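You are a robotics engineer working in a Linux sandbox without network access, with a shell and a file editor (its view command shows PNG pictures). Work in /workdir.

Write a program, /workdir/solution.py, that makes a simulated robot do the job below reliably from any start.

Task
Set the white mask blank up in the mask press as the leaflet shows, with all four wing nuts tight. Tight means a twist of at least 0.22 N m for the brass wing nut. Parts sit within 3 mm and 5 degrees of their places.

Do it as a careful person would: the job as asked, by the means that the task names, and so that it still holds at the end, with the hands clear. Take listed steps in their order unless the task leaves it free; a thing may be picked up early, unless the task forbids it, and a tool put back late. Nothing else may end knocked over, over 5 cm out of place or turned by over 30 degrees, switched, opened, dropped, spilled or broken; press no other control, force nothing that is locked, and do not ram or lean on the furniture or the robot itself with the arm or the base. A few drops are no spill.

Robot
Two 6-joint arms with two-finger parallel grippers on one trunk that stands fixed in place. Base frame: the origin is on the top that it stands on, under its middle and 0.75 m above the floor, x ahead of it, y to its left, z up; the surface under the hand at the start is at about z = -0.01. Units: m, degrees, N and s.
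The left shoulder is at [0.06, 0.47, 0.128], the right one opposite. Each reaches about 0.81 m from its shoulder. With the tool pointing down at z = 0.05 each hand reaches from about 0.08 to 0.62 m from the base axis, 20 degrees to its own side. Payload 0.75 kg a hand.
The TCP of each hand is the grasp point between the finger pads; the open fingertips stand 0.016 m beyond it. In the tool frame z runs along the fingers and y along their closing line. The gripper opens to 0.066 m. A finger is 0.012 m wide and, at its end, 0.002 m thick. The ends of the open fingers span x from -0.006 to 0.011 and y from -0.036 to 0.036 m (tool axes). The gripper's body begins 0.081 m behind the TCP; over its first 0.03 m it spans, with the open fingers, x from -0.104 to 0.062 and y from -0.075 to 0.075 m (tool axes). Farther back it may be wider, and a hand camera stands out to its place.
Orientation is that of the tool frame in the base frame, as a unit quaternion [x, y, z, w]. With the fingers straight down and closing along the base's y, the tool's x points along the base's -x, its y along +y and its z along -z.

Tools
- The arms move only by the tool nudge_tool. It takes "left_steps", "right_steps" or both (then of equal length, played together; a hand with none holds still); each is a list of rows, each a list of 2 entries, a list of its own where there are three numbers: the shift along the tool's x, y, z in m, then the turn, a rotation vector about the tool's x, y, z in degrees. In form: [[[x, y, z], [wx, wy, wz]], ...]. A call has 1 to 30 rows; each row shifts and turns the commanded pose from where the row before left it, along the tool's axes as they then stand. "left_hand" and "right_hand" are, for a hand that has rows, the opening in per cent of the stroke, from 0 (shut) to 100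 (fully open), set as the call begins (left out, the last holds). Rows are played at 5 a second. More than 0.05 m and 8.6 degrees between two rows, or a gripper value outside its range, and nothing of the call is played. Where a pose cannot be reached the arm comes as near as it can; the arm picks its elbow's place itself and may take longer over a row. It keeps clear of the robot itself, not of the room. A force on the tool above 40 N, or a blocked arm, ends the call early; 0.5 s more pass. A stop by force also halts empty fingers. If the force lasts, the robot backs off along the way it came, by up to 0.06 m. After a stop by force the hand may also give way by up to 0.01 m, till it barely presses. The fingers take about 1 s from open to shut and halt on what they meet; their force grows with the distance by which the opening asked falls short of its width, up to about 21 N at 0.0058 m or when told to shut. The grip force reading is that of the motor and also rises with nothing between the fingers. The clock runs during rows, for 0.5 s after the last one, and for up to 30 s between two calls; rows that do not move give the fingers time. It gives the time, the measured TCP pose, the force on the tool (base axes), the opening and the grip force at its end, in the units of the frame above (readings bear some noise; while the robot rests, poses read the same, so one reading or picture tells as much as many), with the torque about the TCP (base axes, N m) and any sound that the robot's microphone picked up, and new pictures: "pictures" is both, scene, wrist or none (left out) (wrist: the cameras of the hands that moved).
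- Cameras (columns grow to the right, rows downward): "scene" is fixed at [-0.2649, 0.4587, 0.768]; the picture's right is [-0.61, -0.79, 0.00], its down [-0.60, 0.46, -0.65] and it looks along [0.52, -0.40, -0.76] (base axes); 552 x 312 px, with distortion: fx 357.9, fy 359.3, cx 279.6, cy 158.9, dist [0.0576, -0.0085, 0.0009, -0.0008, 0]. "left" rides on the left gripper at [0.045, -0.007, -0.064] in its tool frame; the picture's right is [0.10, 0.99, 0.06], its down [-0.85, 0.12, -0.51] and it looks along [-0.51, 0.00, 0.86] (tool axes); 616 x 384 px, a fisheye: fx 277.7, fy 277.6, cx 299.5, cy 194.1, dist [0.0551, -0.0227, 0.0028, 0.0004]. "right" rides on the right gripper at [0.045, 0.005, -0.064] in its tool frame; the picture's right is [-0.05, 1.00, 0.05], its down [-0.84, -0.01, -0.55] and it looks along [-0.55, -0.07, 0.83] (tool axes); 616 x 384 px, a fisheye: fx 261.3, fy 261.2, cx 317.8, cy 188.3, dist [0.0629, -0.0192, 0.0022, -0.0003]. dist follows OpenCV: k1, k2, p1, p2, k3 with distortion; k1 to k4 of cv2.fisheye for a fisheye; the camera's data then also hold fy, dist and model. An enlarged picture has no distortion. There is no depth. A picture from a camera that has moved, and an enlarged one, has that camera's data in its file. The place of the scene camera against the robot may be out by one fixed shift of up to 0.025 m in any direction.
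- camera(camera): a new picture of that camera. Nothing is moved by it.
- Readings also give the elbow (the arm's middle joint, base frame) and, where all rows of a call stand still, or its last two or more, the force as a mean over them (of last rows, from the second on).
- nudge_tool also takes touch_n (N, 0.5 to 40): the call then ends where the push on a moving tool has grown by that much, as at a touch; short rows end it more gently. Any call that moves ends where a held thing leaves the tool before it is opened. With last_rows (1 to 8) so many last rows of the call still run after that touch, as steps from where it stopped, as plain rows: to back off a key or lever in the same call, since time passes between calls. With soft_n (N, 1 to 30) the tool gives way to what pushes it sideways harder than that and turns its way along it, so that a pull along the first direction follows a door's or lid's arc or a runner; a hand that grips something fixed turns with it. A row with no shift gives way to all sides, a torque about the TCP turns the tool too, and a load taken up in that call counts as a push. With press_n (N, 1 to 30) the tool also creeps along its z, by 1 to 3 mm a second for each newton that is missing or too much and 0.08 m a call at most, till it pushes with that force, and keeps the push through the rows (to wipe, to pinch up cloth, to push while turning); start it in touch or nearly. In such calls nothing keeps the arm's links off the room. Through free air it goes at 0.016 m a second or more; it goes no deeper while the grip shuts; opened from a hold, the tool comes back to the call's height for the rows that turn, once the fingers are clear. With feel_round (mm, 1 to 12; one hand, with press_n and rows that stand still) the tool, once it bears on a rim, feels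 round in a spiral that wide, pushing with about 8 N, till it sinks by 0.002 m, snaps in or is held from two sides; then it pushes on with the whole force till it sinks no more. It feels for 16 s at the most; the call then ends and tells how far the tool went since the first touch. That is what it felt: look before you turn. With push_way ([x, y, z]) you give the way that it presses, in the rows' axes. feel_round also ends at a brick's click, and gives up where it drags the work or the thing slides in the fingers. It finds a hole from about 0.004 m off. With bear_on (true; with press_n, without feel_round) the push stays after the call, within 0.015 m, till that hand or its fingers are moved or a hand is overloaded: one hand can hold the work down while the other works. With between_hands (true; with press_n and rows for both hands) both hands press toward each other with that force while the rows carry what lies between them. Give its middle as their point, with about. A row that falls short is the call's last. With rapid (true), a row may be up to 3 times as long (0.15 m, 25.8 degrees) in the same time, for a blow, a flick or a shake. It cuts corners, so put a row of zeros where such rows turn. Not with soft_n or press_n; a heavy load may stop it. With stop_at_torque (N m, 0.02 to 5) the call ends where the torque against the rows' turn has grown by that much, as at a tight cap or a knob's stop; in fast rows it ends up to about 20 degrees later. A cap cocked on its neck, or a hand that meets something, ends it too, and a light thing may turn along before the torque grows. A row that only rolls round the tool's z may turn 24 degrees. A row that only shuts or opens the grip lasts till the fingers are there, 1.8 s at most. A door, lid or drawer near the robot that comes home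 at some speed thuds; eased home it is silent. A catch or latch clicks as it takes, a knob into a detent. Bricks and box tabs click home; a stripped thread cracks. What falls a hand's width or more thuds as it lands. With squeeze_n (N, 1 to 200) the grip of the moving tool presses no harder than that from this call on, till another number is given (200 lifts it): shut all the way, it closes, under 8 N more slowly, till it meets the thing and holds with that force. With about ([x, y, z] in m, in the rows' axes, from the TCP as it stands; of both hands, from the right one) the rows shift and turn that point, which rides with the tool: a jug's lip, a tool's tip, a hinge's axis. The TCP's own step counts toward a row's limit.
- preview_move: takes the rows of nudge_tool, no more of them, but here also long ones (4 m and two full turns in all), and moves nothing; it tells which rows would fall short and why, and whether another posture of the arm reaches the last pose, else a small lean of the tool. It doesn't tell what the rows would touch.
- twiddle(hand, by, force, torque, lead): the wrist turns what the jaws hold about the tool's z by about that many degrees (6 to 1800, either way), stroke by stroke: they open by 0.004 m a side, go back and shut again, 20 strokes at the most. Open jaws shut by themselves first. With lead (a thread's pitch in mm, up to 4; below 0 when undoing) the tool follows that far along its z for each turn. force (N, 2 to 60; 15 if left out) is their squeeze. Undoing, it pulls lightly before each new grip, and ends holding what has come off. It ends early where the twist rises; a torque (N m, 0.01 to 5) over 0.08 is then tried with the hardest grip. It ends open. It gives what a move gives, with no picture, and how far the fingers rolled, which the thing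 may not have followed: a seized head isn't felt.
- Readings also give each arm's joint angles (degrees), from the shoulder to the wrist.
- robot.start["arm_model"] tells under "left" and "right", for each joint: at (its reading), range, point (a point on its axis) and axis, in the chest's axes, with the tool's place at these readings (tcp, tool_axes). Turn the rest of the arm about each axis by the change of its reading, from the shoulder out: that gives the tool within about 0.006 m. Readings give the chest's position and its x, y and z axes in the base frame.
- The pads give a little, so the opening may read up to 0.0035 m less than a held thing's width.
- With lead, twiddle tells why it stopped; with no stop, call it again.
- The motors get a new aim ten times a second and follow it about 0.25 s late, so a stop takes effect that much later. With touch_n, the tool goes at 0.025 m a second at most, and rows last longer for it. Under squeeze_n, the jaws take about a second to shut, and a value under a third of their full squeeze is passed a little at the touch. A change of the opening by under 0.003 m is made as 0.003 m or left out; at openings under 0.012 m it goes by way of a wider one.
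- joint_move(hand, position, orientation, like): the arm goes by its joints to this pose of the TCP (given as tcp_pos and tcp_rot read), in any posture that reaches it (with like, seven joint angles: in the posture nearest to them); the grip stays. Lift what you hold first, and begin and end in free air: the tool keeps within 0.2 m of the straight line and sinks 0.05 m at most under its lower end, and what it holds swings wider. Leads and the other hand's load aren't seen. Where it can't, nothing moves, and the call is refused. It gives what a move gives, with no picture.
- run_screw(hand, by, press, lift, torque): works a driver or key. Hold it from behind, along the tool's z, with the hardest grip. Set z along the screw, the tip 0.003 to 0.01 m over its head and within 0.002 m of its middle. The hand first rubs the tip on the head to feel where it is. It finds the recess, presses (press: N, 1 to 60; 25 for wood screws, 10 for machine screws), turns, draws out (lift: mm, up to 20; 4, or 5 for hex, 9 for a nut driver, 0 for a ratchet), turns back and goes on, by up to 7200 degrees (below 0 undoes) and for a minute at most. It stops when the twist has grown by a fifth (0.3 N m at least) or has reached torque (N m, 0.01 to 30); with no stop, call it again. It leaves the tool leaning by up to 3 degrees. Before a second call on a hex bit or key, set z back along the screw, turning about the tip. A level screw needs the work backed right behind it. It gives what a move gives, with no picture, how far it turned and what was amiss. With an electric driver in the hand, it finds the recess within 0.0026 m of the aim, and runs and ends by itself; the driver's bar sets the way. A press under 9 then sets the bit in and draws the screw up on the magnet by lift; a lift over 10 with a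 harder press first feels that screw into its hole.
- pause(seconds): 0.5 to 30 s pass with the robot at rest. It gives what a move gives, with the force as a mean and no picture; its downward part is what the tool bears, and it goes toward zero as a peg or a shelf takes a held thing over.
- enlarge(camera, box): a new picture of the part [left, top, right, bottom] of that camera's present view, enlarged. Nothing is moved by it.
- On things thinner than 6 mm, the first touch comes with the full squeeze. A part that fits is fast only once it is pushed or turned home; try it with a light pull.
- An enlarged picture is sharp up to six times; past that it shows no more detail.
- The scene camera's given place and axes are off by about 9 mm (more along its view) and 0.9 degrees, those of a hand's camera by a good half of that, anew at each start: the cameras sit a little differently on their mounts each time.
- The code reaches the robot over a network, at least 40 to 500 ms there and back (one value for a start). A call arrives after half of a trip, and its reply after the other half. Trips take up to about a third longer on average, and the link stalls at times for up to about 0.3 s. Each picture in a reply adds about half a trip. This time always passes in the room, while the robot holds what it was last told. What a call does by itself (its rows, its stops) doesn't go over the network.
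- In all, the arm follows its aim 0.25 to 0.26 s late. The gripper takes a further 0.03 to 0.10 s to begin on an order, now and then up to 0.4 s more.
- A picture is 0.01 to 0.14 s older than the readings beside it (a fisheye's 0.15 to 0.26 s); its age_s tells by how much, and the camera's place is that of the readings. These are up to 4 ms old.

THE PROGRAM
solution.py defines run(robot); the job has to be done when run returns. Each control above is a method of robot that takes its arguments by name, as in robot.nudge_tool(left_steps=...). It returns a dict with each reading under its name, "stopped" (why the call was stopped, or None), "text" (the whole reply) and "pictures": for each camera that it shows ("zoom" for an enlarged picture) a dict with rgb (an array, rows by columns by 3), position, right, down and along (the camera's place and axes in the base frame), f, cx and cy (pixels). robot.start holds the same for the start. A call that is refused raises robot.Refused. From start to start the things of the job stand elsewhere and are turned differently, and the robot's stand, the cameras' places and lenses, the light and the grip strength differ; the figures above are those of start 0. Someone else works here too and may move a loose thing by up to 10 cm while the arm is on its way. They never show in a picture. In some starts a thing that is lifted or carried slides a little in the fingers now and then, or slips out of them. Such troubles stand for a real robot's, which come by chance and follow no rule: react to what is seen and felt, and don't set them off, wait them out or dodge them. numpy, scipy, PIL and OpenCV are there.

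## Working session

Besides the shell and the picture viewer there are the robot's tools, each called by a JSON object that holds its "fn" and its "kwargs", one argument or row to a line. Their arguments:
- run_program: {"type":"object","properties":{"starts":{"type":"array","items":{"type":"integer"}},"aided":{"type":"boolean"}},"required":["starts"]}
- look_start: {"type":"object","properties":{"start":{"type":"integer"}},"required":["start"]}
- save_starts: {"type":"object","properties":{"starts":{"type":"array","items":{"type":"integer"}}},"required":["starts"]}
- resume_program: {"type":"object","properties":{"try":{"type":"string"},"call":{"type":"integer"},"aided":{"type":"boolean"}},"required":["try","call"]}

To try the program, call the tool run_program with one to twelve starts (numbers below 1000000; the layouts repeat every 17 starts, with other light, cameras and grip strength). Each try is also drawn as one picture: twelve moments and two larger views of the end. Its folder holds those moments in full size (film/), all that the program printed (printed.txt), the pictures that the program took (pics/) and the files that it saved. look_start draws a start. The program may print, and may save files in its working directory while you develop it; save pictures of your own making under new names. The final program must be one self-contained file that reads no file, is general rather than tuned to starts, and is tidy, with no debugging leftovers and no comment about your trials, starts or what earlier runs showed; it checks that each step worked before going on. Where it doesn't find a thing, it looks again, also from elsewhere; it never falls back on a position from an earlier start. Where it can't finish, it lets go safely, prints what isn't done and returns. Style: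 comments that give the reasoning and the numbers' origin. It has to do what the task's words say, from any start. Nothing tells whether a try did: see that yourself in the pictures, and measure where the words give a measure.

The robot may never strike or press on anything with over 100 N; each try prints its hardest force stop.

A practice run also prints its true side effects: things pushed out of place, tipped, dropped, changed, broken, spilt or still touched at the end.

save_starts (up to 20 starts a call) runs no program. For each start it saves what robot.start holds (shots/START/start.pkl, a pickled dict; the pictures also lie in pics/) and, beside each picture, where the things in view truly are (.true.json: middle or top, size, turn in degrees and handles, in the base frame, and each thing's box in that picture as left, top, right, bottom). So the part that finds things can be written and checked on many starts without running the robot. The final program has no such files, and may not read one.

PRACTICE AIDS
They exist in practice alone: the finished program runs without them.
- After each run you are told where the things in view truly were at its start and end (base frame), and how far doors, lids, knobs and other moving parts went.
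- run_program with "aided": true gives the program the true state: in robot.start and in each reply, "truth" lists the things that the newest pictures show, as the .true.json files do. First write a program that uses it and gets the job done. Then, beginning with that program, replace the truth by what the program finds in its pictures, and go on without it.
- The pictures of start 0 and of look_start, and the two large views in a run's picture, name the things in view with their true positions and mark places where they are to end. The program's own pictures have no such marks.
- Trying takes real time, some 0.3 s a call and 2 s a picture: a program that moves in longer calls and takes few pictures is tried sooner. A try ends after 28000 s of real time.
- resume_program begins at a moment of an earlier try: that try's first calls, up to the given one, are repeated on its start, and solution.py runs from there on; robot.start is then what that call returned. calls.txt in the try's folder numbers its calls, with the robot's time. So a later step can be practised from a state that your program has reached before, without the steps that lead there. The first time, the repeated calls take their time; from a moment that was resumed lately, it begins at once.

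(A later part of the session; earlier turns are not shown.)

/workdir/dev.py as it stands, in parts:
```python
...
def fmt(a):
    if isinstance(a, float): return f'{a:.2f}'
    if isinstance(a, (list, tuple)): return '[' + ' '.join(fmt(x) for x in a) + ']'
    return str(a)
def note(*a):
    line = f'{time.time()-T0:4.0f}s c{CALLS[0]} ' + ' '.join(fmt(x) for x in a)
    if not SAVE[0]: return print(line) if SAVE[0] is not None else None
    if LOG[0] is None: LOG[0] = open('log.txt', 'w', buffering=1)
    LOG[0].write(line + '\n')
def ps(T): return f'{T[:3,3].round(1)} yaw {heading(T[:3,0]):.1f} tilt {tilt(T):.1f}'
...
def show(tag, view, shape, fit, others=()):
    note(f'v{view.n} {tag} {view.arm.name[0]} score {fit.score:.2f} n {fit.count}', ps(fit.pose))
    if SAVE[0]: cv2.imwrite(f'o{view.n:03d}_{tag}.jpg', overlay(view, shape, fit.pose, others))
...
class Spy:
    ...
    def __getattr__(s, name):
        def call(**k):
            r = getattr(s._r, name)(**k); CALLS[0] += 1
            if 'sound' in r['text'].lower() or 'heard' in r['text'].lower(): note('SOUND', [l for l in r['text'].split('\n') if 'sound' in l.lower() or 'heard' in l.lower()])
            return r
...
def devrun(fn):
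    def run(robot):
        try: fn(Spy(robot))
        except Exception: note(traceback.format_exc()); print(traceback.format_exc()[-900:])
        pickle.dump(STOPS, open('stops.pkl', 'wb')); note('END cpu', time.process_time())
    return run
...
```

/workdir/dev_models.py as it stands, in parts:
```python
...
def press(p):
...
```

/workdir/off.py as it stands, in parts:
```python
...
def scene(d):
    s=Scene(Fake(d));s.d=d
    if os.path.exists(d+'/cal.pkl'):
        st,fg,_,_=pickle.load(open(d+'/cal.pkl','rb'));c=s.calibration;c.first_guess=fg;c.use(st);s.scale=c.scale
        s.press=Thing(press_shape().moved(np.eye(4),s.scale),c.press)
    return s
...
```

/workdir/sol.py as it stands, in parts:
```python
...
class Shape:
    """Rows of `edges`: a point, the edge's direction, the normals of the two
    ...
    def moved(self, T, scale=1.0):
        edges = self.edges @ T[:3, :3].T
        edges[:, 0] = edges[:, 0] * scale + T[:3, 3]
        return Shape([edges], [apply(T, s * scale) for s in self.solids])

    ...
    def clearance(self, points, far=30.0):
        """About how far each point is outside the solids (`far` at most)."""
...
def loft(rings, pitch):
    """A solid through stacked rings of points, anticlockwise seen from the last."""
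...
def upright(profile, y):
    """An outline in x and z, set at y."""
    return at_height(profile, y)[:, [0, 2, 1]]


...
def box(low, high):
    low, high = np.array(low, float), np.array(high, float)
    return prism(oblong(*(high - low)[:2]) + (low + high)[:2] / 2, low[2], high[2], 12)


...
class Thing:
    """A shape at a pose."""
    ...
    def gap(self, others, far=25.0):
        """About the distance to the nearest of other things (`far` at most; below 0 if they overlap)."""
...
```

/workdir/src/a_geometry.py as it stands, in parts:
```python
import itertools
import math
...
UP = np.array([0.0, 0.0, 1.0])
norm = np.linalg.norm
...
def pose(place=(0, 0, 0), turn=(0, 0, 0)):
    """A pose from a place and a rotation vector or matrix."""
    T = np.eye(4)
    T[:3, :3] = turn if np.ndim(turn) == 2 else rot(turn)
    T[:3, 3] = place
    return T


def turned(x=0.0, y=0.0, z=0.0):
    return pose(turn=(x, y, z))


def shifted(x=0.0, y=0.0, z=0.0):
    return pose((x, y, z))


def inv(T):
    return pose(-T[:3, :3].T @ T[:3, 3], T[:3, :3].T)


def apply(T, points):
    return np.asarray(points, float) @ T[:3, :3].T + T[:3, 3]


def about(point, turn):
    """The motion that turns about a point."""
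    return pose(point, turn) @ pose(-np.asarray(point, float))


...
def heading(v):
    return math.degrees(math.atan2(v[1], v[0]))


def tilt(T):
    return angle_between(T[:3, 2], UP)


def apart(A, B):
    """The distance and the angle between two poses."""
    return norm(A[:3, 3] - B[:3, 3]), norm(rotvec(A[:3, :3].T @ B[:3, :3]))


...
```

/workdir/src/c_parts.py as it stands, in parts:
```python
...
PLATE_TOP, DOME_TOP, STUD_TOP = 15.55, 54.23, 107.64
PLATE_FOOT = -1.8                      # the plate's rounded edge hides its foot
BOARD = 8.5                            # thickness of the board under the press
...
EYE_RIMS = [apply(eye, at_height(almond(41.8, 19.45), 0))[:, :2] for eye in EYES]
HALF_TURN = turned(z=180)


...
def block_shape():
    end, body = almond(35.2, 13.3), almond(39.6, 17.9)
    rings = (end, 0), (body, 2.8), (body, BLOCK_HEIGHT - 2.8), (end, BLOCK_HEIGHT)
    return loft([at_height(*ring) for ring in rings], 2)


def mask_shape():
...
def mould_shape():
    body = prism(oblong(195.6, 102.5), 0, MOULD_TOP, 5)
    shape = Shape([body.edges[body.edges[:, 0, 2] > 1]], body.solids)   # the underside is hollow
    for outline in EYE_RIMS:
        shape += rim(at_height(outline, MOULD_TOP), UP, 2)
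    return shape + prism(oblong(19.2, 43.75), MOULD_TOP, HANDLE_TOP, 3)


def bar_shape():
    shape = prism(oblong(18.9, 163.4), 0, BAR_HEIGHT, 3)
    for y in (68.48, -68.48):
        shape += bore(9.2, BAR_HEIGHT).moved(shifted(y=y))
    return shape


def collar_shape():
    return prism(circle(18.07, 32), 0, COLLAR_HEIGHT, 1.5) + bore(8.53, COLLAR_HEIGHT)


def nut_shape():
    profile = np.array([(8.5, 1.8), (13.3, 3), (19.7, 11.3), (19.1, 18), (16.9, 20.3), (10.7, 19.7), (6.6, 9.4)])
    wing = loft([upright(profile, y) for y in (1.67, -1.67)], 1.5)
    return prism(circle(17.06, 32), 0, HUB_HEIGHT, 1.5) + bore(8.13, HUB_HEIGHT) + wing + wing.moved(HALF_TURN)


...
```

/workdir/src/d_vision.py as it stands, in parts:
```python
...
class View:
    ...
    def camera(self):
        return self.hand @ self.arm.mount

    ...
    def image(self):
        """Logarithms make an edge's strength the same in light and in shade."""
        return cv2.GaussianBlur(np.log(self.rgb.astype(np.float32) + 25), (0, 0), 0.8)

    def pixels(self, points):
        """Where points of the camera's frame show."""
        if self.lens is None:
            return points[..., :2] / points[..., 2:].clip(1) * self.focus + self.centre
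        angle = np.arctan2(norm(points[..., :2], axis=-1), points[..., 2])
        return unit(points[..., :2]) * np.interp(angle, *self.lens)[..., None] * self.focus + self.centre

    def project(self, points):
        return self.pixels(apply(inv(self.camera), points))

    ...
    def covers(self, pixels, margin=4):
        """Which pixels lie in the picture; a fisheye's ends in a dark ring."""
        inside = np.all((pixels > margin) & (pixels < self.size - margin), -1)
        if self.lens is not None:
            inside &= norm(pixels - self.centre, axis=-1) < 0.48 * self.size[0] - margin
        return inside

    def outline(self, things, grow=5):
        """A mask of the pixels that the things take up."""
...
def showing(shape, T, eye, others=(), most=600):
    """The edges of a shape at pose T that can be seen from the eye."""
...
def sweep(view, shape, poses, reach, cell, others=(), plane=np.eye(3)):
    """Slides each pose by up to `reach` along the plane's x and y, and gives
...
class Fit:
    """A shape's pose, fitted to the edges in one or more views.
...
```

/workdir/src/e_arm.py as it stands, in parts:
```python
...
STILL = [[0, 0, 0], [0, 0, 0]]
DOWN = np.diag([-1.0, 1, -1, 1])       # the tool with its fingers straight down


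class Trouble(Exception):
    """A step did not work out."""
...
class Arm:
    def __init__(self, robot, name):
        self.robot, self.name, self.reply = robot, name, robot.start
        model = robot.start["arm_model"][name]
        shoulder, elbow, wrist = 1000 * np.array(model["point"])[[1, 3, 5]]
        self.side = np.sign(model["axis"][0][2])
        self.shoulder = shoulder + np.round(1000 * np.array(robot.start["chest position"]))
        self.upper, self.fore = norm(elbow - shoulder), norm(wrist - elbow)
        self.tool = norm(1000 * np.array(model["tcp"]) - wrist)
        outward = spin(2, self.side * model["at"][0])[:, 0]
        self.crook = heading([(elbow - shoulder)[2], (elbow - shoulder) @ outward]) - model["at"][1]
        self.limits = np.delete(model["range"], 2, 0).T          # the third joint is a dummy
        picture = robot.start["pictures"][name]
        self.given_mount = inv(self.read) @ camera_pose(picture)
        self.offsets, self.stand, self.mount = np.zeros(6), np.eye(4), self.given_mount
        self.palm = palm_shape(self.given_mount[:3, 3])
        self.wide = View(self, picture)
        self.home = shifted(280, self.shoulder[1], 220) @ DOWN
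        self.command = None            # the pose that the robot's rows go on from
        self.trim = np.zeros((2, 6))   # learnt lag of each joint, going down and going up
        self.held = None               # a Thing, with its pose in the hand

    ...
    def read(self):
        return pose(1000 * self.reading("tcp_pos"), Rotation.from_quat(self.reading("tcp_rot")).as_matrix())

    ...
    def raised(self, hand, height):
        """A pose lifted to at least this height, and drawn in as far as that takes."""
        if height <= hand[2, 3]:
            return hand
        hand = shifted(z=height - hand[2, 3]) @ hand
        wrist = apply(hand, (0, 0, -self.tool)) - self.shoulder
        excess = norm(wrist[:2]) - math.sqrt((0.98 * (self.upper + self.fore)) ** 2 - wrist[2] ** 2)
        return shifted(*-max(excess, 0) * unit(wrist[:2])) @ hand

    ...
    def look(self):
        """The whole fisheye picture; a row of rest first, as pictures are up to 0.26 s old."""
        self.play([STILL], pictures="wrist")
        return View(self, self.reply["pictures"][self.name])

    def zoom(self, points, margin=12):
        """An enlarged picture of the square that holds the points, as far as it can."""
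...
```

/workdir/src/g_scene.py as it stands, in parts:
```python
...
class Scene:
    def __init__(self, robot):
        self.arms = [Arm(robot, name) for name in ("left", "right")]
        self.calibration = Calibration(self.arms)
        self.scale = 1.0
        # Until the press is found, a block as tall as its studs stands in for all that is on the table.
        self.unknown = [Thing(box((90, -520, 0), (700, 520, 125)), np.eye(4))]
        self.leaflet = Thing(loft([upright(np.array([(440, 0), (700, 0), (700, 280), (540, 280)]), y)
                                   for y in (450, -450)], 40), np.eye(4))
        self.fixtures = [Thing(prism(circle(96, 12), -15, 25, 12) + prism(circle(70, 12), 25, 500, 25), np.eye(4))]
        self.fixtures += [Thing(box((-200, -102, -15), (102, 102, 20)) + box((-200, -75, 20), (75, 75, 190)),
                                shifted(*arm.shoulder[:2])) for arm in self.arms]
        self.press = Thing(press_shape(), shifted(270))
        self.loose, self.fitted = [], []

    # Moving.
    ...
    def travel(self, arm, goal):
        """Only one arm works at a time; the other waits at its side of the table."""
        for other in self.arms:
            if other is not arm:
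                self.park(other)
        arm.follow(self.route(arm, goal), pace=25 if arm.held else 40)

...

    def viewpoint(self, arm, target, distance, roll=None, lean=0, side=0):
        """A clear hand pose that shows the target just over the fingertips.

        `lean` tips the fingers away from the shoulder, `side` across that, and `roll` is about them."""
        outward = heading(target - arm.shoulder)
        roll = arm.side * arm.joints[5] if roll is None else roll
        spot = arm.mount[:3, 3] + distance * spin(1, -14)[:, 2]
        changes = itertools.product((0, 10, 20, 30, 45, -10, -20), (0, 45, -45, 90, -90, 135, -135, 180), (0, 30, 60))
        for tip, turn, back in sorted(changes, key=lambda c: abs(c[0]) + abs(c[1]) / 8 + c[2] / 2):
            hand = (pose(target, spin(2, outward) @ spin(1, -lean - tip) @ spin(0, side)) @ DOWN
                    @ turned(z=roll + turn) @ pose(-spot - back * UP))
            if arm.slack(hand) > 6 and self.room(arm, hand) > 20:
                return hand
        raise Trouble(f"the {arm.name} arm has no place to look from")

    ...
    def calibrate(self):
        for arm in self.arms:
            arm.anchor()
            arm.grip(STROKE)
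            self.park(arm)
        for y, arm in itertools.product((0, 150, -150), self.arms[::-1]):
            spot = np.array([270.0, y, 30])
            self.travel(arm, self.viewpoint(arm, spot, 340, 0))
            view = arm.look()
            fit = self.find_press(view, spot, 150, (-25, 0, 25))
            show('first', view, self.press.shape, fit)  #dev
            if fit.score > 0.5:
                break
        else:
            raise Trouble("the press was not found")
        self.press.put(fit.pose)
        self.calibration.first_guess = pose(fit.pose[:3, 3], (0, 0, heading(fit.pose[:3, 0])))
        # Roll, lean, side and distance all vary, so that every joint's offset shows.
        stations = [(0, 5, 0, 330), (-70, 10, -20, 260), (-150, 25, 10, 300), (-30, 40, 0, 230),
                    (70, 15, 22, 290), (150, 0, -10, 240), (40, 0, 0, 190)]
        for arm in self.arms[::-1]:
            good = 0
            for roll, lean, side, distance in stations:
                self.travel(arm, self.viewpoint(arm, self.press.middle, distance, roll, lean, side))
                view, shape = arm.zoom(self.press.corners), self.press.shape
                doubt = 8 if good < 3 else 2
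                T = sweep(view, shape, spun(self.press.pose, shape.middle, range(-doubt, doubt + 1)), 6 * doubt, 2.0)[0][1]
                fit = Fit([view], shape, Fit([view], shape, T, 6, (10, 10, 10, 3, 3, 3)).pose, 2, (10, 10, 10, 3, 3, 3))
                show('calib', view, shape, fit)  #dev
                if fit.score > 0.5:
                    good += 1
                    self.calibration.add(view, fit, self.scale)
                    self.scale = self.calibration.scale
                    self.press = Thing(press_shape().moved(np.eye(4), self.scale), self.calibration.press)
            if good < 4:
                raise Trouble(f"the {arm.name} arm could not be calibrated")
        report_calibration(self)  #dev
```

View /workdir/tmp/a.png

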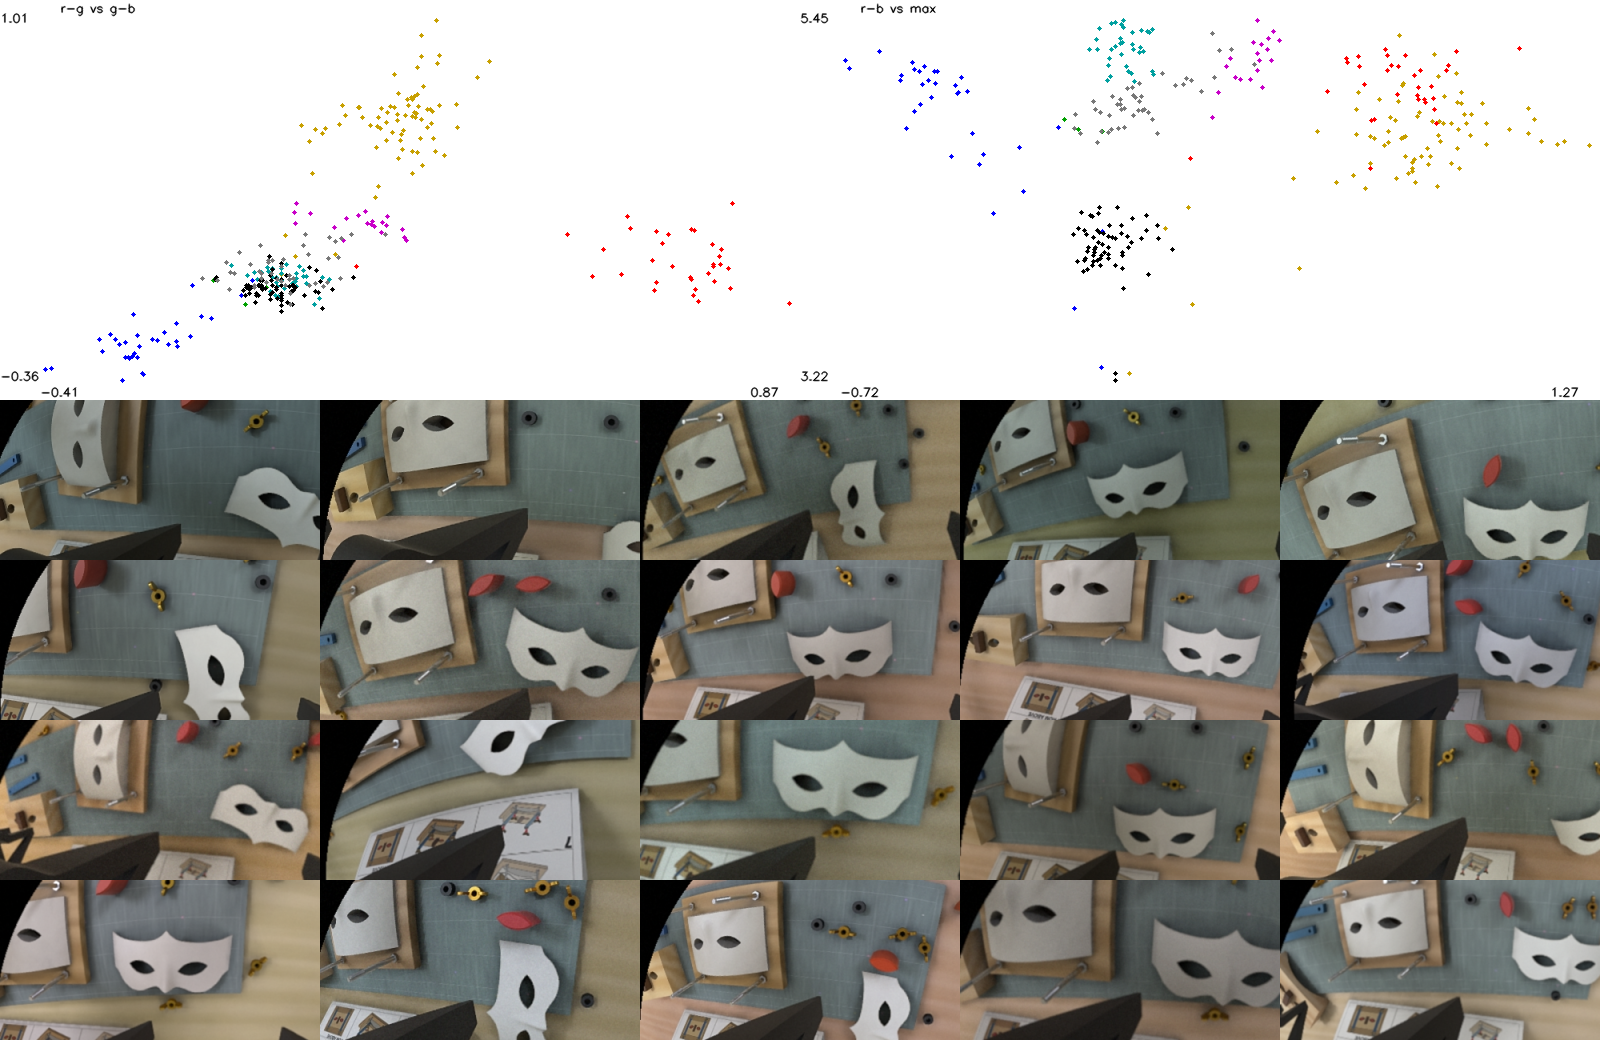

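```bash
cd /workdir && cat >> src/c_parts.py <<'E'


def leaflet_shape():
    """An A3 sheet that leans back on a foot, facing -x."""
    card = loft([upright(np.array([(-96, 0), (96, 0), (38, 265)]), y) for y in (210, -210)], 12)
    x, z = card.edges[:, 0, 0], card.edges[:, 0, 2]
    return Shape([card.edges[x + 96 - z * 134 / 265 < 1]], card.solids)


class Grip:
    """A way to hold a part: `pose` is the hand's in the part's frame.

    The point `pinch` of the tool comes to `point`; the fingers close along the
    part's y turned by `yaw`, and lean about that line by `pitch`."""

    def __init__(self, point, width, yaw=0, pitch=0, cost=0, fits=True, pinch=(4, 0, 13)):
        self.pose = shifted(*point) @ turned(z=yaw) @ DOWN @ turned(y=pitch) @ inv(shifted(*pinch))
        self.width, self.cost = width, cost + (pitch / 25) ** 2
        self.fits = fits               # whether the part may be put on the press like this


class Kind:
    """A sort of part. `colour` picks out its pixels from logarithms of red,
    green and blue; `rests` are the ways it may lie, each with the angles to
    try; `twins` are the turns that leave it the same."""

    def __init__(self, name, count, shape, colour, rests, twins, grips, squeeze=200, spare=12):
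        self.name, self.count, self.shape, self.colour, self.rests = name, count, shape, colour, rests
        self.twins = [about(shape.middle, twin[:3, :3]) for twin in twins]
        self.grips, self.squeeze, self.spare = grips, squeeze, spare
        self.cell = float(np.clip(shape.radius / 45, 0.45, 1.5))     # mm, for sweeps

    def resting(self, place, floor):
        """The poses that it may have on a floor, with its middle over a place."""
        poses = []
        for rest, yaws in self.rests:
            middle, low = apply(rest, self.shape.middle), apply(rest, self.shape.corners)[:, 2].min()
            poses += [pose((*place[:2], floor), (0, 0, yaw)) @ shifted(*-middle[:2], -low) @ rest for yaw in yaws]
        return poses


def make_kinds(scale):
    """The six sorts of part, in the leaflet's order."""
    same, flip = np.eye(4), turned(x=180)
    leans = range(-60, 61, 10)

    def sized(shape):
        return shape.moved(same, scale)

    def grips(point, width, pitches=leans, **more):
        return [Grip(np.multiply(point, scale), width * scale, pitch=pitch, **more) for pitch in pitches]

    block = Kind("eye block", 2, sized(block_shape()), lambda r, g, b: (r - g > 0.36) & (r - g > g - b + 0.2),
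                 [(same, range(0, 180, 6)), (turned(x=90), range(0, 180, 6))],
                 [same, HALF_TURN, flip, flip @ HALF_TURN],
                 grips((0, 0, 42.5), 17.9, range(-20, 21, 10)) + grips((0, 0, 45), 17.9, cost=1)
                 + grips((0, 0, 44), 39.6, yaw=90, cost=3) + grips((0, 0, 34), 39.6, yaw=90, cost=2, fits=False))
    # The mask is wider than the jaws: they take the bridge of its nose through
    # both eyes, where these are as wide as a fingertip, and press it lightly.
    mask = Kind("mask", 1, sized(mask_shape()), None, [(same, range(0, 360, 5))], [same],
                [grip for yaw in (90, -90) for grip in grips((0, -6.3, 28), 46, range(-30, 31, 10), yaw=yaw)],
                squeeze=8, spare=14)
    mould = Kind("top mould", 1, sized(mould_shape()), None, [(same, range(0, 360, 4))], [same],
                 [grip for yaw, width, cost in ((0, 19.2, 0), (180, 19.2, 0), (90, 43.75, 2), (-90, 43.75, 2))
                  for grip in grips((0, 0, 57), width, range(-40, 41, 10), yaw=yaw, cost=cost)])
    bar = Kind("clamp bar", 2, sized(bar_shape()), lambda r, g, b: (b - r > 0.3) & (b - g > 0.1),
               [(same, range(0, 180, 2))], [same, HALF_TURN, flip, flip @ HALF_TURN],
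               grips((0, 0, 4.5), 18.9, (-10, 0, 10)) + grips((0, 0, 7), 18.9, cost=1))
    collar = Kind("collar", 4, sized(collar_shape()), lambda r, g, b: np.maximum(r, b) < -0.4,
                  [(same, [0]), (turned(x=90), range(0, 180, 12)), (turned(x=35), range(0, 360, 24))],
                  [turned(z=yaw) @ side for yaw in range(0, 360, 15) for side in (same, flip)],
                  grips((0, 0, 4.5), 18.07) + grips((0, 0, 7), 18.07, cost=1))
    # To be screwed on, a nut is held by its wing tips, right on the wrist's axis.
    nut = Kind("wing nut", 4, sized(nut_shape()), lambda r, g, b: (g - b > 0.36) & (g - b > r - g + 0.1),
               [(same, range(0, 180, 8)), (turned(x=121), range(0, 360, 10)), (turned(y=37), range(0, 360, 12))],
               [same, HALF_TURN],
               grips((0, 0, 4), 39.4, [0], yaw=90, pinch=(0, 0, 15))
               + grips((0, 0, 14), 39.4, range(-90, 91, 10), yaw=90, cost=1, fits=False, pinch=(4, 0, 10))
               + [grip for yaw in (-20, 0, 20) for grip in grips((0, 0, 6.5), 17.06, yaw=yaw, fits=False)])
    return block, mask, mould, bar, collar, nut
E
python3 - <<'E'
s=open('/workdir/src/e_arm.py').read()
l="DOWN = np.diag([-1.0, 1, -1, 1])       # the tool with its fingers straight down\n"
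s=s.replace(l,"")
s=s.replace("        self.held = None ","        self.tint = np.zeros(3)        # how its camera shows white\n        self.held = None ")
open('/workdir/src/e_arm.py','w').write(s)
s=open('/workdir/src/c_parts.py').read()
s=s.replace("HALF_TURN = turned(z=180)\n","HALF_TURN = turned(z=180)\n"+l)
open('/workdir/src/c_parts.py','w').write(s)
s=open('/workdir/src/d_vision.py').read()
s=s.replace('''    def pixels(self, points):''','''    def coloured(self, test):
        """A mask of the pixels that pass a test; the picture's middle brightness counts as 0."""
        even = cv2.GaussianBlur(self.image, (0, 0), self.focus[0] / 900) - self.arm.tint.astype(np.float32)
        even -= np.percentile(even[::8, ::8, 1], 65)
        return test(*np.moveaxis(even, 2, 0)).astype(np.uint8)

    def pixels(self, points):''')
open('/workdir/src/d_vision.py','w').write(s)
s=open('/workdir/src/g_scene.py').read()
s=s.replace("            good = 0\n","            whites = []\n").replace("doubt = 8 if good < 3 else 2","doubt = 8 if len(whites) < 3 else 2")
s=s.replace("                    good += 1\n","""                    x, y = view.project(apply(fit.pose, (0, 25, DOME_TOP))).clip(3, view.size - 4).astype(int)
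                    whites.append(view.image[y - 3:y + 4, x - 3:x + 4].mean((0, 1)))
""").replace('''            if good < 4:
                raise Trouble(f"the {arm.name} arm could not be calibrated")
''','''            if len(whites) < 4:
                raise Trouble(f"the {arm.name} arm could not be calibrated")
            arm.tint = np.median([white - white[1] for white in whites], 0)
        self.kinds = make_kinds(self.scale)
''')
s=s.replace('''                self.travel(arm, self.viewpoint(arm, self.press.middle, distance, roll, lean, side))
''','''                if not self.visit(arm, self.press.middle, distance, roll, lean, side):
                    continue
''')
s=s.replace('''            self.travel(arm, self.viewpoint(arm, spot, 340, 0))
''','''            self.visit(arm, spot, 340, 0)
''')
s=s.replace('''    def viewpoint(self, arm, target, distance, roll=None, lean=0, side=0):
        """A clear hand pose that shows the target just over the fingertips.
''','''    def visit(self, arm, target, distance, roll=None, lean=0, side=0):
        """Goes where the camera shows the target just over the fingertips; gives whether it could.
''')
s=s.replace('''                return hand
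        raise Trouble(f"the {arm.name} arm has no place to look from")
''','''                with contextlib.suppress(Trouble):
                    self.travel(arm, hand)
                    return True
                break
        return False
''')
s=s.replace("        self.loose, self.fitted = [], []\n","        self.kinds, self.loose, self.fitted = [], [], []\n")
s+='''
    # Finding things.

    @property
    def board(self):
        """The height of the board's top."""
        return self.press.pose[2, 3] + PLATE_FOOT

    def hiders(self, *but):
        held = [Thing(arm.held.shape, arm.hand @ arm.held.pose) for arm in self.arms if arm.held]
        return [thing for thing in (self.press, *self.fitted, *self.loose, *held) if thing not in but]

    def missing(self, kind):
        known = [*self.loose, *self.fitted, *(arm.held for arm in self.arms if arm.held)]
        return kind.count - sum(thing.kind is kind for thing in known)

    def landing(self, view, pixel, height):
        """Where a pixel's ray comes within `height` of the table or of what stands on it."""
        eye, ray = view.camera[:3, 3], view.ray(pixel)
        points = np.linspace(eye, eye + ray * (self.board - BOARD / 2 + height - eye[2]) / min(ray[2], -0.2), 200)
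        for thing in self.hiders():
            if thing.shape.radius > 70:
                inside = thing.shape.clearance(apply(thing.back, points - height * UP), 1) < 0
                points = points[:inside.argmax() + 1] if inside.any() else points
        return points[-1]

    def blobs(self, view, kind):
        """The places of patches with a kind's colour and about its size, the likeliest first."""
        known = [thing for thing in self.hiders() if thing.kind is kind]
        mask = view.coloured(kind.colour) & ~view.outline([view.fingers, *known], 2)
        if kind.shape.radius < 16:     # dark lines and the shadows along edges are thinner than a collar
            mask = cv2.morphologyEx(mask, cv2.MORPH_OPEN, cv2.getStructuringElement(cv2.MORPH_ELLIPSE, (6, 6)))
        _, _, stats, centres = cv2.connectedComponentsWithStats(cv2.morphologyEx(mask, cv2.MORPH_CLOSE, np.ones((3, 3))))
        sizes, found = np.sort(np.ptp(kind.shape.corners, axis=0)), []
        for stat, centre in zip(stats[1:], centres[1:]):
            if stat[cv2.CC_STAT_AREA] > 15 and view.covers(centre, 10) and view.ray(centre)[2] < -0.6:
                place = self.landing(view, centre, kind.shape.middle[2] * 0.8)
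                area = stat[cv2.CC_STAT_AREA] * (norm(place - view.camera[:3, 3]) / view.focus[0]) ** 2
                oddity = abs(math.log(area / (0.8 * sizes[0] * sizes[2])))
                spot = Thing(kind.shape, shifted(*place - kind.shape.middle))
                if oddity < 1.9 and all(t.shape.clearance(apply(t.back, [place]))[0] > 0 for t in self.fixtures):
                    found.append((oddity + 2 * (spot.gap(self.hiders() + [self.leaflet], 1) < 1), place))
        return sorted(found, key=lambda item: item[0])

    def recognise(self, view, kind, poses, reach, others):
        """The part's best fit near any of the poses, or None if it is not there."""
        cell = max(kind.cell, reach / 55)
        fits = []
        for _, T in sweep(view, kind.shape, poses, reach, cell):
            if len(fits) < 4 and all(apart(T, fit.pose)[1] > 14 for fit in fits):
                for off in (5 * cell, 2 * kind.cell):
                    fit = Fit([view], kind.shape, T, off, (10, 10, 4, 8, 8, 10), others)
                    T = fit.pose
                fit.score *= self.plausible(view, kind, fit, others)
                fits.append(fit)
        best = max(fits, key=lambda fit: fit.score)
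        show('rec_' + kind.name[-3:] + fmt([f.score for f in fits]).replace(' ', '_'), view, kind.shape, best, others)  #dev
        return best if best.score > 0.55 else None

    def plausible(self, view, kind, fit, others):
        """From 0 to 1: whether enough of a fitted part is in sight, and in its own colour."""
        in_sight = min(1, 1.8 * fit.count / max(1, len(showing(kind.shape, fit.pose, view.camera[:3, 3]))))
        if kind.colour is None:
            return in_sight
        inside = view.outline([Thing(kind.shape, fit.pose)], 0) & ~view.outline([view.fingers])
        return in_sight * min(1, 1.5 * (inside & view.coloured(kind.colour)).sum() / max(1, inside.sum()))

    def enlist(self, kind, fit):
        """Notes a part that was found, unless it is known already."""
        if fit:
            thing = Thing(kind.shape, fit.pose, kind)
            if all(norm(thing.middle - other.middle) > 14 for other in self.hiders() if other.kind is kind):
                self.loose.append(thing)
                note('FOUND', kind.name, thing.middle, ps(thing.pose))  #dev

    def scan(self, view, spot, thorough):
        """Looks through a wide picture round a spot for the parts that are missing."""
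        for kind in sorted(self.kinds, key=lambda kind: -kind.shape.radius):
            if kind.colour:
                places = [place for oddity, place in self.blobs(view, kind)[:8] if thorough or oddity < 2]
            elif self.missing(kind):
                score, T = sweep(view, kind.shape, kind.resting(spot, self.board - 2), 170, 3.0)[0]
                note('wide', kind.name, score, ps(T))  #dev
                places = [apply(T, kind.shape.middle)] * (score > 0.5)
            for place in places if self.missing(kind) else []:
                if self.missing(kind):
                    close = view.arm.zoom(place + box((-1, -1, 0), (1, 1, 0.1)).corners * (kind.shape.radius + 8))
                    poses = kind.resting(place, place[2] - kind.shape.middle[2] * 0.8)
                    self.enlist(kind, self.recognise(close, kind, poses, 8 + 0.35 * kind.shape.radius, self.hiders()))

    def search(self, kinds, near=None):
        """Goes over the table till all parts of these kinds are found; the second time from another side."""
        spots = [(400, -120), (170, -120), (170, -350), (400, -350), (400, 120), (170, 120), (170, 350), (400, 350)]
        if near is not None:
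            spots = sorted(spots + [near[:2]], key=lambda spot: norm(spot - near[:2]))
        for (roll, lean, thorough), spot in itertools.product(((0, 0, False), (90, -10, True), (-140, 15, True)), spots):
            if not any(map(self.missing, kinds)):
                break
            spot = np.append(spot, self.board)
            arm = self.nearest(spot)
            if self.visit(arm, spot, 320, roll + heading(spot - arm.shoulder), lean):
                self.scan(arm.look(), spot, thorough or near is not None)

    def nearest(self, point):
        return min(self.arms, key=lambda arm: norm(point - arm.shoulder))

    def find_leaflet(self):
        """Parts may lie close in front of it. If it is not found, the wall that stands in for it stays."""
        shape = leaflet_shape()
        for arm, y in zip(self.arms * 2, (120, -60, 280, -200)):
            if self.visit(arm, np.array([540.0, y, 110]), 380, 0, 25, -20 * arm.side):
                view = arm.look()
                poses = [pose((570, y, self.board - BOARD), (0, 0, yaw)) for yaw in range(-30, 31, 2)]
                fit = Fit([view], shape, sweep(view, shape, poses, 200, 4.0)[0][1], 10, (20, 20, 3, 1, 3, 5))
                show('leaflet', view, shape, fit)  #dev
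                if fit.score > 0.6 and fit.count > 60:
                    self.leaflet = Thing(shape, fit.pose)
                    return
'''
open('/workdir/src/g_scene.py','w').write(s)
E
sed -i 's/^import itertools$/import contextlib\nimport itertools/' src/a_geometry.py
cat >> dev.py <<'E'
def compare(scene):
    """found things against the practice truth"""
    names = {'eye block': 'block', 'mask': 'mask blank', 'top mould': 'mould', 'clamp bar': 'bar', 'collar': 'collar', 'wing nut': 'nut'}
    for t in scene.loose:
        c = [x for x in TRUTH.values() if names[t.kind.name] in x['name']]
        if c:
            x = min(c, key=lambda x: norm(np.array(x['centre']) * 1e3 - t.middle))
            note('CMP', t.kind.name, (t.middle - np.array(x['centre']) * 1e3).round(), 'yaw', round(heading(t.pose[:3, 0]) - x['yaw']), 'tilt', round(tilt(t.pose)), x['tilt'])
E
sed -i "s/r = getattr(s._r, name)(\*\*k); CALLS\[0\] += 1/&\n            for t in r.get('truth') or []: TRUTH[t['name'], tuple(t['centre'])] = t/" dev.py
cat > exp/x1.py <<'E'
def x1(robot):
    s = Scene(robot); s.calibrate(); s.find_leaflet(); s.search(s.kinds); compare(s); print([s.missing(k) for k in s.kinds])
run = devrun(x1)
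E
python3 build.py exp/x1.py
```

```text
1300 lines
```

{"fn": "run_program", "kwargs": {
  "starts": [6,2],
  "aided": true
}}

```text
start 6: the program ran to its end; ended at 164 s after 121 calls; force stops 0; side effects: none; picture: runs/013_start6/film.png
truly, at the start (base frame, m): mask press middle [0.292, -0.064, 0.066], turned -93.0 degrees; red eye block middle [0.237, 0.118, 0.035], turned 135.0 degrees; red eye block middle [0.134, -0.039, 0.009], turned -103.0 degrees; white mask blank middle [0.354, 0.194, 0.031], turned 88.0 degrees; wooden top mould middle [0.366, -0.307, 0.045], turned 99.0 degrees; blue clamp bar middle [0.256, -0.349, 0.014], turned -178.0 degrees; blue clamp bar middle [0.212, -0.336, 0.014], turned -178.0 degrees; black collar middle [0.17, -0.154, 0.009], turned 75.0 degrees; black collar middle [0.154, 0.318, 0.005], turned 127.0 degrees; black collar middle [0.213, 0.345, 0.005], turned -146.0 degrees; black collar middle [0.231, 0.285, 0.013], turned 34.0 degrees; brass wing nut middle [0.439, 0.192, 0.01], turned -83.0 degrees; brass wing nut middle [0.239, 0.192, 0.019], turned 166.0 degrees; brass wing nut middle [0.363, 0.335, 0.01], turned 143.0 degrees; brass wing nut middle [0.158, -0.236, 0.007], turned -88.0 degrees; press project board middle [0.301, -0.062, 0.004], turned -88.0 degrees
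truly, at the end (base frame, m): mask press middle [0.292, -0.064, 0.066], turned -93.0 degrees; red eye block middle [0.237, 0.118, 0.035], turned 135.0 degrees; red eye block middle [0.134, -0.039, 0.009], turned -103.0 degrees; white mask blank middle [0.354, 0.194, 0.031], turned 88.0 degrees; wooden top mould middle [0.366, -0.307, 0.045], turned 99.0 degrees; blue clamp bar middle [0.256, -0.349, 0.014], turned -178.0 degrees; blue clamp bar middle [0.212, -0.336, 0.014], turned -178.0 degrees; black collar middle [0.17, -0.154, 0.009], turned 75.0 degrees; black collar middle [0.154, 0.318, 0.005], turned 127.0 degrees; black collar middle [0.213, 0.345, 0.005], turned -146.0 degrees; black collar middle [0.231, 0.285, 0.013], turned 34.0 degrees; brass wing nut middle [0.439, 0.192, 0.01], turned -83.0 degrees; brass wing nut middle [0.239, 0.192, 0.019], turned 166.0 degrees; brass wing nut middle [0.363, 0.335, 0.01], turned 143.0 degrees; brass wing nut middle [0.158, -0.236, 0.007], turned -88.0 degrees; press project board middle [0.301, -0.062, 0.004], turned -88.0 degrees
[0, 0, 0, 0, 0, 0]

start 2: the program ran to its end; ended at 149 s after 123 calls; force stops 0; side effects: none; picture: runs/013_start2/film.png
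truly, at the start (base frame, m): mask press middle [0.314, 0.038, 0.055], turned -83.0 degrees; red eye block middle [0.205, 0.182, 0.027], turned -17.0 degrees; red eye block middle [0.263, 0.335, 0.027], turned 122.0 degrees; white mask blank middle [0.371, 0.305, 0.023], turned 130.0 degrees; wooden top mould middle [0.378, -0.187, 0.036], turned 105.0 degrees; blue clamp bar middle [0.3, -0.239, 0.007], turned -174.0 degrees; blue clamp bar middle [0.205, -0.239, 0.006], turned -50.0 degrees; black collar middle [0.278, 0.241, 0.006], turned 134.0 degrees; black collar middle [0.316, 0.461, -0.003], turned -36.0 degrees; black collar middle [0.174, 0.119, -0.003], turned -133.0 degrees; black collar middle [0.232, 0.402, 0.006], turned -138.0 degrees; brass wing nut middle [0.17, 0.235, 0.003], turned -68.0 degrees; brass wing nut middle [0.282, 0.409, 0.011], turned 107.0 degrees; brass wing nut middle [0.176, 0.362, 0.011], turned -158.0 degrees; brass wing nut middle [0.497, -0.236, -0.001], turned -73.0 degrees; press leaflet middle [0.586, 0.171, 0.125], turned -84.0 degrees
truly, at the end (base frame, m): mask press middle [0.314, 0.038, 0.055], turned -83.0 degrees; red eye block middle [0.205, 0.182, 0.027], turned -17.0 degrees; red eye block middle [0.263, 0.335, 0.027], turned 122.0 degrees; white mask blank middle [0.371, 0.305, 0.023], turned 130.0 degrees; wooden top mould middle [0.378, -0.187, 0.036], turned 105.0 degrees; blue clamp bar middle [0.3, -0.239, 0.007], turned -174.0 degrees; blue clamp bar middle [0.205, -0.239, 0.006], turned -50.0 degrees; black collar middle [0.278, 0.241, 0.006], turned 134.0 degrees; black collar middle [0.316, 0.461, -0.003], turned -36.0 degrees; black collar middle [0.174, 0.119, -0.003], turned -133.0 degrees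; black collar middle [0.232, 0.402, 0.006], turned -138.0 degrees; brass wing nut middle [0.17, 0.235, 0.003], turned -68.0 degrees; brass wing nut middle [0.282, 0.409, 0.011], turned 107.0 degrees; brass wing nut middle [0.176, 0.362, 0.011], turned -158.0 degrees; brass wing nut middle [0.497, -0.236, -0.001], turned -73.0 degrees; purple ribbon reel middle [0.192, -0.701, 0.001], turned -86.0 degrees
[0, 0, 0, 0, 0, 0]
```

```bash
cd /workdir && for d in $(ls -d runs/* | tail -2); do grep "rec_\|CMP\|leaflet\|END\|wide" $d/log.txt | cut -c7-110 | sed 's/score//;s/yaw.*tilt \([0-9]*\)\.[0-9]$/t\1/' | tr -s ' '; done
```

```text
c53 v17 leaflet l 0.69 n 87 [592.2 167.6 -6. ] t1
c56 wide top mould 0.82 [ 382. -186. 1.2] t0
c58 v19 rec_uld[0.91_0.64_0.27_0.24] r 0.91 n 298 [ 381.1 -186.3 2.6] t0
c58 wide mask 0.46 [ 403. -168. 1.4] t0
c60 v20 rec_bar[0.93_0.19_0.09_0.05] r 0.93 n 230 [ 302.8 -240.8 -2.1] t2
c62 v21 rec_nut[0.88_0.53_0.53_0.41] r 0.88 n 118 [ 492. -237.1 7.2] t121
c64 v22 rec_lar[0.22_0.17_0.19_0.08] r 0.22 n 79 [ 456.9 -201.6 7.8] t75
c66 v23 rec_lar[0.28_0.16_0.24_0.23] r 0.28 n 45 [401. 88.7 7.9] t88
c68 v24 rec_lar[0.00_0.00_0.00_0.09] r 0.09 n 29 [410.4 18.8 7.9] t88
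c70 v25 rec_lar[0.00_0.00_0.05_0.02] r 0.05 n 21 [413.4 -9.5 7.6] t84
c72 wide mask 0.46 [341. -57. 1.4] t0
c74 v27 rec_bar[0.99_0.16_0.13_0.26] r 0.99 n 222 [ 210.5 -239. 0.6] t6
c76 v28 rec_ock[0.92_0.92_0.92_0.44] r 0.92 n 150 [206.9 183.8 1.5] t0
c78 v29 rec_nut[0.84_0.60_0.65_0.56] r 0.84 n 156 [171.7 234.9 -5.9] t2
c80 v30 rec_lar[0.00_0.00_0.00_0.00] r 0.00 n 11 [259. 148.3 6.8] t89
c82 v31 rec_lar[0.95_0.59_0.62_0.59] r 0.95 n 80 [175.9 119.7 -6.7] t0
c84 wide mask 0.43 [ 110. -458. 1.4] t0
c86 v33 rec_lar[0.61_0.50_0.44_0.28] r 0.61 n 59 [ 200.4 -675. 0.3] t43
c88 wide mask 0.45 [ 280. -245. 1.4] t0
c91 wide mask 0.51 [346. 285. 1.4] t0
c93 v36 rec_ask[0.93_0.37_0.38_0.32] l 0.93 n 230 [374.6 308.7 3.4] t0
c95 v37 rec_lar[0.08_0.19_0.09_0.09] l 0.19 n 80 [266.4 329.5 9. ] t97
c97 v38 rec_lar[0.00_0.00_0.00_0.00] l 0.00 n 0 [352.3 356.3 4. ] t35
c99 v39 rec_lar[0.41_0.16_0.20_0.26] l 0.41 n 35 [305.3 329.8 7.2] t89
c101 v40 rec_lar[0.00_0.00_0.00_0.00] l 0.00 n 0 [408.9 301.9 4. ] t35
c105 v42 rec_ock[0.32_0.34_0.40_0.35] l 0.40 n 37 [262. 341.7 -0.4] t7
c107 v43 rec_nut[0.91_0.55_0.52_0.48] l 0.91 n 155 [176.1 362.2 2.4] t0
c109 v44 rec_nut[0.44_0.24_0.25_0.22] l 0.44 n 40 [283.1 410.3 2.4] t2
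c111 v45 rec_lar[0.96_0.67_0.61_0.60] l 0.96 n 52 [279.4 241.6 1.5] t0
c113 v46 rec_lar[0.00_0.00_0.00_0.00] l 0.00 n 24 [194. 202.4 7.7] t91
c115 v47 rec_lar[0.17_0.05_0.04_0.04] l 0.17 n 19 [285.5 413.3 -1. ] t2
c119 v49 rec_ock[0.85_0.62_0.85_0.46] l 0.85 n 156 [263.3 335.4 2.1] t0
c121 v50 rec_nut[0.93_0.57_0.58_0.54] l 0.93 n 176 [283.2 409.7 1.6] t0
c123 v51 rec_lar[0.97_0.64_0.59_0.63] l 0.97 n 79 [314.1 461. -4.3] t0
c123 CMP top mould [3. 1. 1.] yaw 1 tilt 0 0
c123 CMP clamp bar [ 3. -2. -3.] yaw 181 tilt 2 0
c123 CMP wing nut [3. 1. 3.] yaw 180 tilt 121 121
c123 CMP clamp bar [5. 0. 0.] yaw 180 tilt 7 6
c123 CMP eye block [ 2. 2. -0.] yaw 181 tilt 0 0
c123 CMP wing nut [ 1. -0. 1.] yaw 180 tilt 3 0
c123 CMP collar [2. 1. 1.] yaw 125 tilt 0 0
c123 CMP collar [ 27. -797. 7.] yaw 134 tilt 43 0
c123 CMP mask [4. 4. 2.] yaw 1 tilt 0 0
c123 CMP wing nut [0. 0. 1.] yaw 181 tilt 1 0
c123 CMP collar [1. 1. 0.] yaw -133 tilt 0 0
c123 CMP eye block [0. 0. 0.] yaw 0 tilt 0 0
c123 CMP wing nut [1. 1. 1.] yaw 1 tilt 1 0
c123 CMP collar [-2. 0. 3.] yaw 46 tilt 0 0
c123 END cpu 9.64
c53 v17 leaflet l 0.83 n 91 [575.7 -75.7 -2.1] t1
c56 wide top mould 0.57 [ 361. -291. 7.] t0
c58 v19 rec_uld[0.93_0.70_0.34_0.29] r 0.93 n 293 [ 362.7 -305.7 7.9] t0
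c58 wide mask 0.49 [385. -75. 7.3] t0
c60 v20 rec_nut[0.87_0.56_0.63_0.52] r 0.87 n 155 [436.2 193.3 -1.1] t1
c62 v21 rec_lar[0.66_0.69_0.67_0.45] r 0.69 n 80 [362.5 260.3 9.3] t36
c64 v22 rec_lar[0.02_0.46_0.40_0.30] r 0.46 n 44 [396.4 216.6 14.4] t86
c66 v23 rec_lar[0.45_0.51_0.42_0.43] r 0.51 n 59 [349.4 172.6 13.5] t80
c68 v24 rec_lar[0.01_0.11_0.26_0.17] r 0.26 n 79 [402.8 155.8 13.7] t94
c70 wide mask 0.43 [197. -69. 7.3] t0
c72 v26 rec_bar[0.98_0.98_0.15_0.36] r 0.98 n 232 [ 210. -335.9 6.7] t0
c74 v27 rec_bar[0.05_0.22_0.31_0.25] r 0.31 n 96 [ 216.2 -317.1 2.9] t21
c76 v28 rec_ock[0.87_0.87_0.57_0.52] r 0.87 n 118 [234.5 119.2 8. ] t0
c78 v29 rec_ock[0.96_0.27_0.26_0.36] r 0.96 n 126 [105.2 -32.2 9.5] t89
c80 v30 rec_nut[0.90_0.49_0.41_0.28] r 0.90 n 163 [ 163.9 -234.3 12.5] t121
c82 v31 rec_nut[0.88_0.62_0.66_0.56] r 0.88 n 174 [237.5 195.1 6. ] t1
c84 v32 rec_lar[0.09_0.09_0.10_0.11] r 0.11 n 29 [ 256.7 -272.8 7.7] t43
c86 wide mask 0.52 [ 203. -344. 7.3] t0
c88 v34 rec_ask[0.26_0.35_0.25_0.33] r 0.35 n 219 [ 218.7 -339.4 9.4] t3
c90 v35 rec_bar[0.98_0.98_0.23_0.17] r 0.98 n 190 [ 253.2 -347.6 7.8] t1
c92 wide mask 0.46 [ 343. -233. 7.3] t0
c94 v37 rec_lar[0.00_0.00_0.00_0.00] r 0.00 n 59 [ 418.5 -169.7 13. ] t75
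c97 wide mask 0.91 [355. 195. 7.3] t0
c99 v39 rec_ask[0.92_0.36_0.31_0.32] l 0.92 n 230 [354.9 195.9 8.6] t0
c101 v40 rec_nut[0.85_0.54_0.57_0.40] l 0.85 n 168 [361. 337.8 -3. ] t1
c103 v41 rec_lar[0.00_0.00_0.00_0.00] l 0.00 n 45 [312.9 253.4 4.9] t1
c105 v42 rec_lar[0.00_0.00_0.00_0.00] l 0.00 n 0 [364.7 236.2 14.2] t90
c107 v43 rec_lar[0.00_0.18_0.24_0.13] l 0.24 n 47 [406.7 167.9 10.4] t33
c109 v44 rec_lar[0.09_0.24_0.25_0.26] l 0.26 n 26 [403.7 234.7 13.3] t77
c111 v45 rec_lar[0.00_0.00_0.00_0.00] l 0.00 n 0 [349.5 152.1 14.2] t90
c115 v47 rec_lar[0.00_0.00_0.00_0.00] l 0.00 n 0 [381.7 240.7 10.2] t35
c117 v48 rec_lar[0.97_0.65_0.64_0.65] l 0.97 n 79 [150.1 318.1 1.7] t0
c119 v49 rec_lar[0.94_0.64_0.69_0.67] l 0.94 n 80 [209.7 346.1 -0.5] t0
c121 v50 rec_lar[0.92_0.92_0.59_0.59] l 0.92 n 80 [ 169.6 -150.3 8.3] t40
c121 CMP top mould [-3. 1. -1.] yaw 0 tilt 0 0
c121 CMP wing nut [-3. 1. -1.] yaw 180 tilt 1 0
c121 CMP collar [134. -23. 0.] yaw 88 tilt 36 0
c121 CMP clamp bar [-2. 0. -1.] yaw 180 tilt 1 0
c121 CMP eye block [-2. 1. -0.] yaw 1 tilt 0 0
c121 CMP eye block [-3. 1. 1.] yaw 180 tilt 90 90
c121 CMP wing nut [-3. 1. 0.] yaw 0 tilt 121 121
c121 CMP wing nut [-2. 3. -2.] yaw -1 tilt 1 0
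c121 CMP clamp bar [-3. 1. -0.] yaw 0 tilt 1 0
c121 CMP mask [1. 2. 1.] yaw 0 tilt 1 0
c121 CMP wing nut [-2. 3. -2.] yaw 0 tilt 1 0
c121 CMP collar [-4. 0. 2.] yaw -138 tilt 1 0
c121 CMP collar [-3. 1. -1.] yaw 133 tilt 1 0
c121 CMP collar [-4. 4. 3.] yaw -142 tilt 40 41
c121 END cpu 9.71
```

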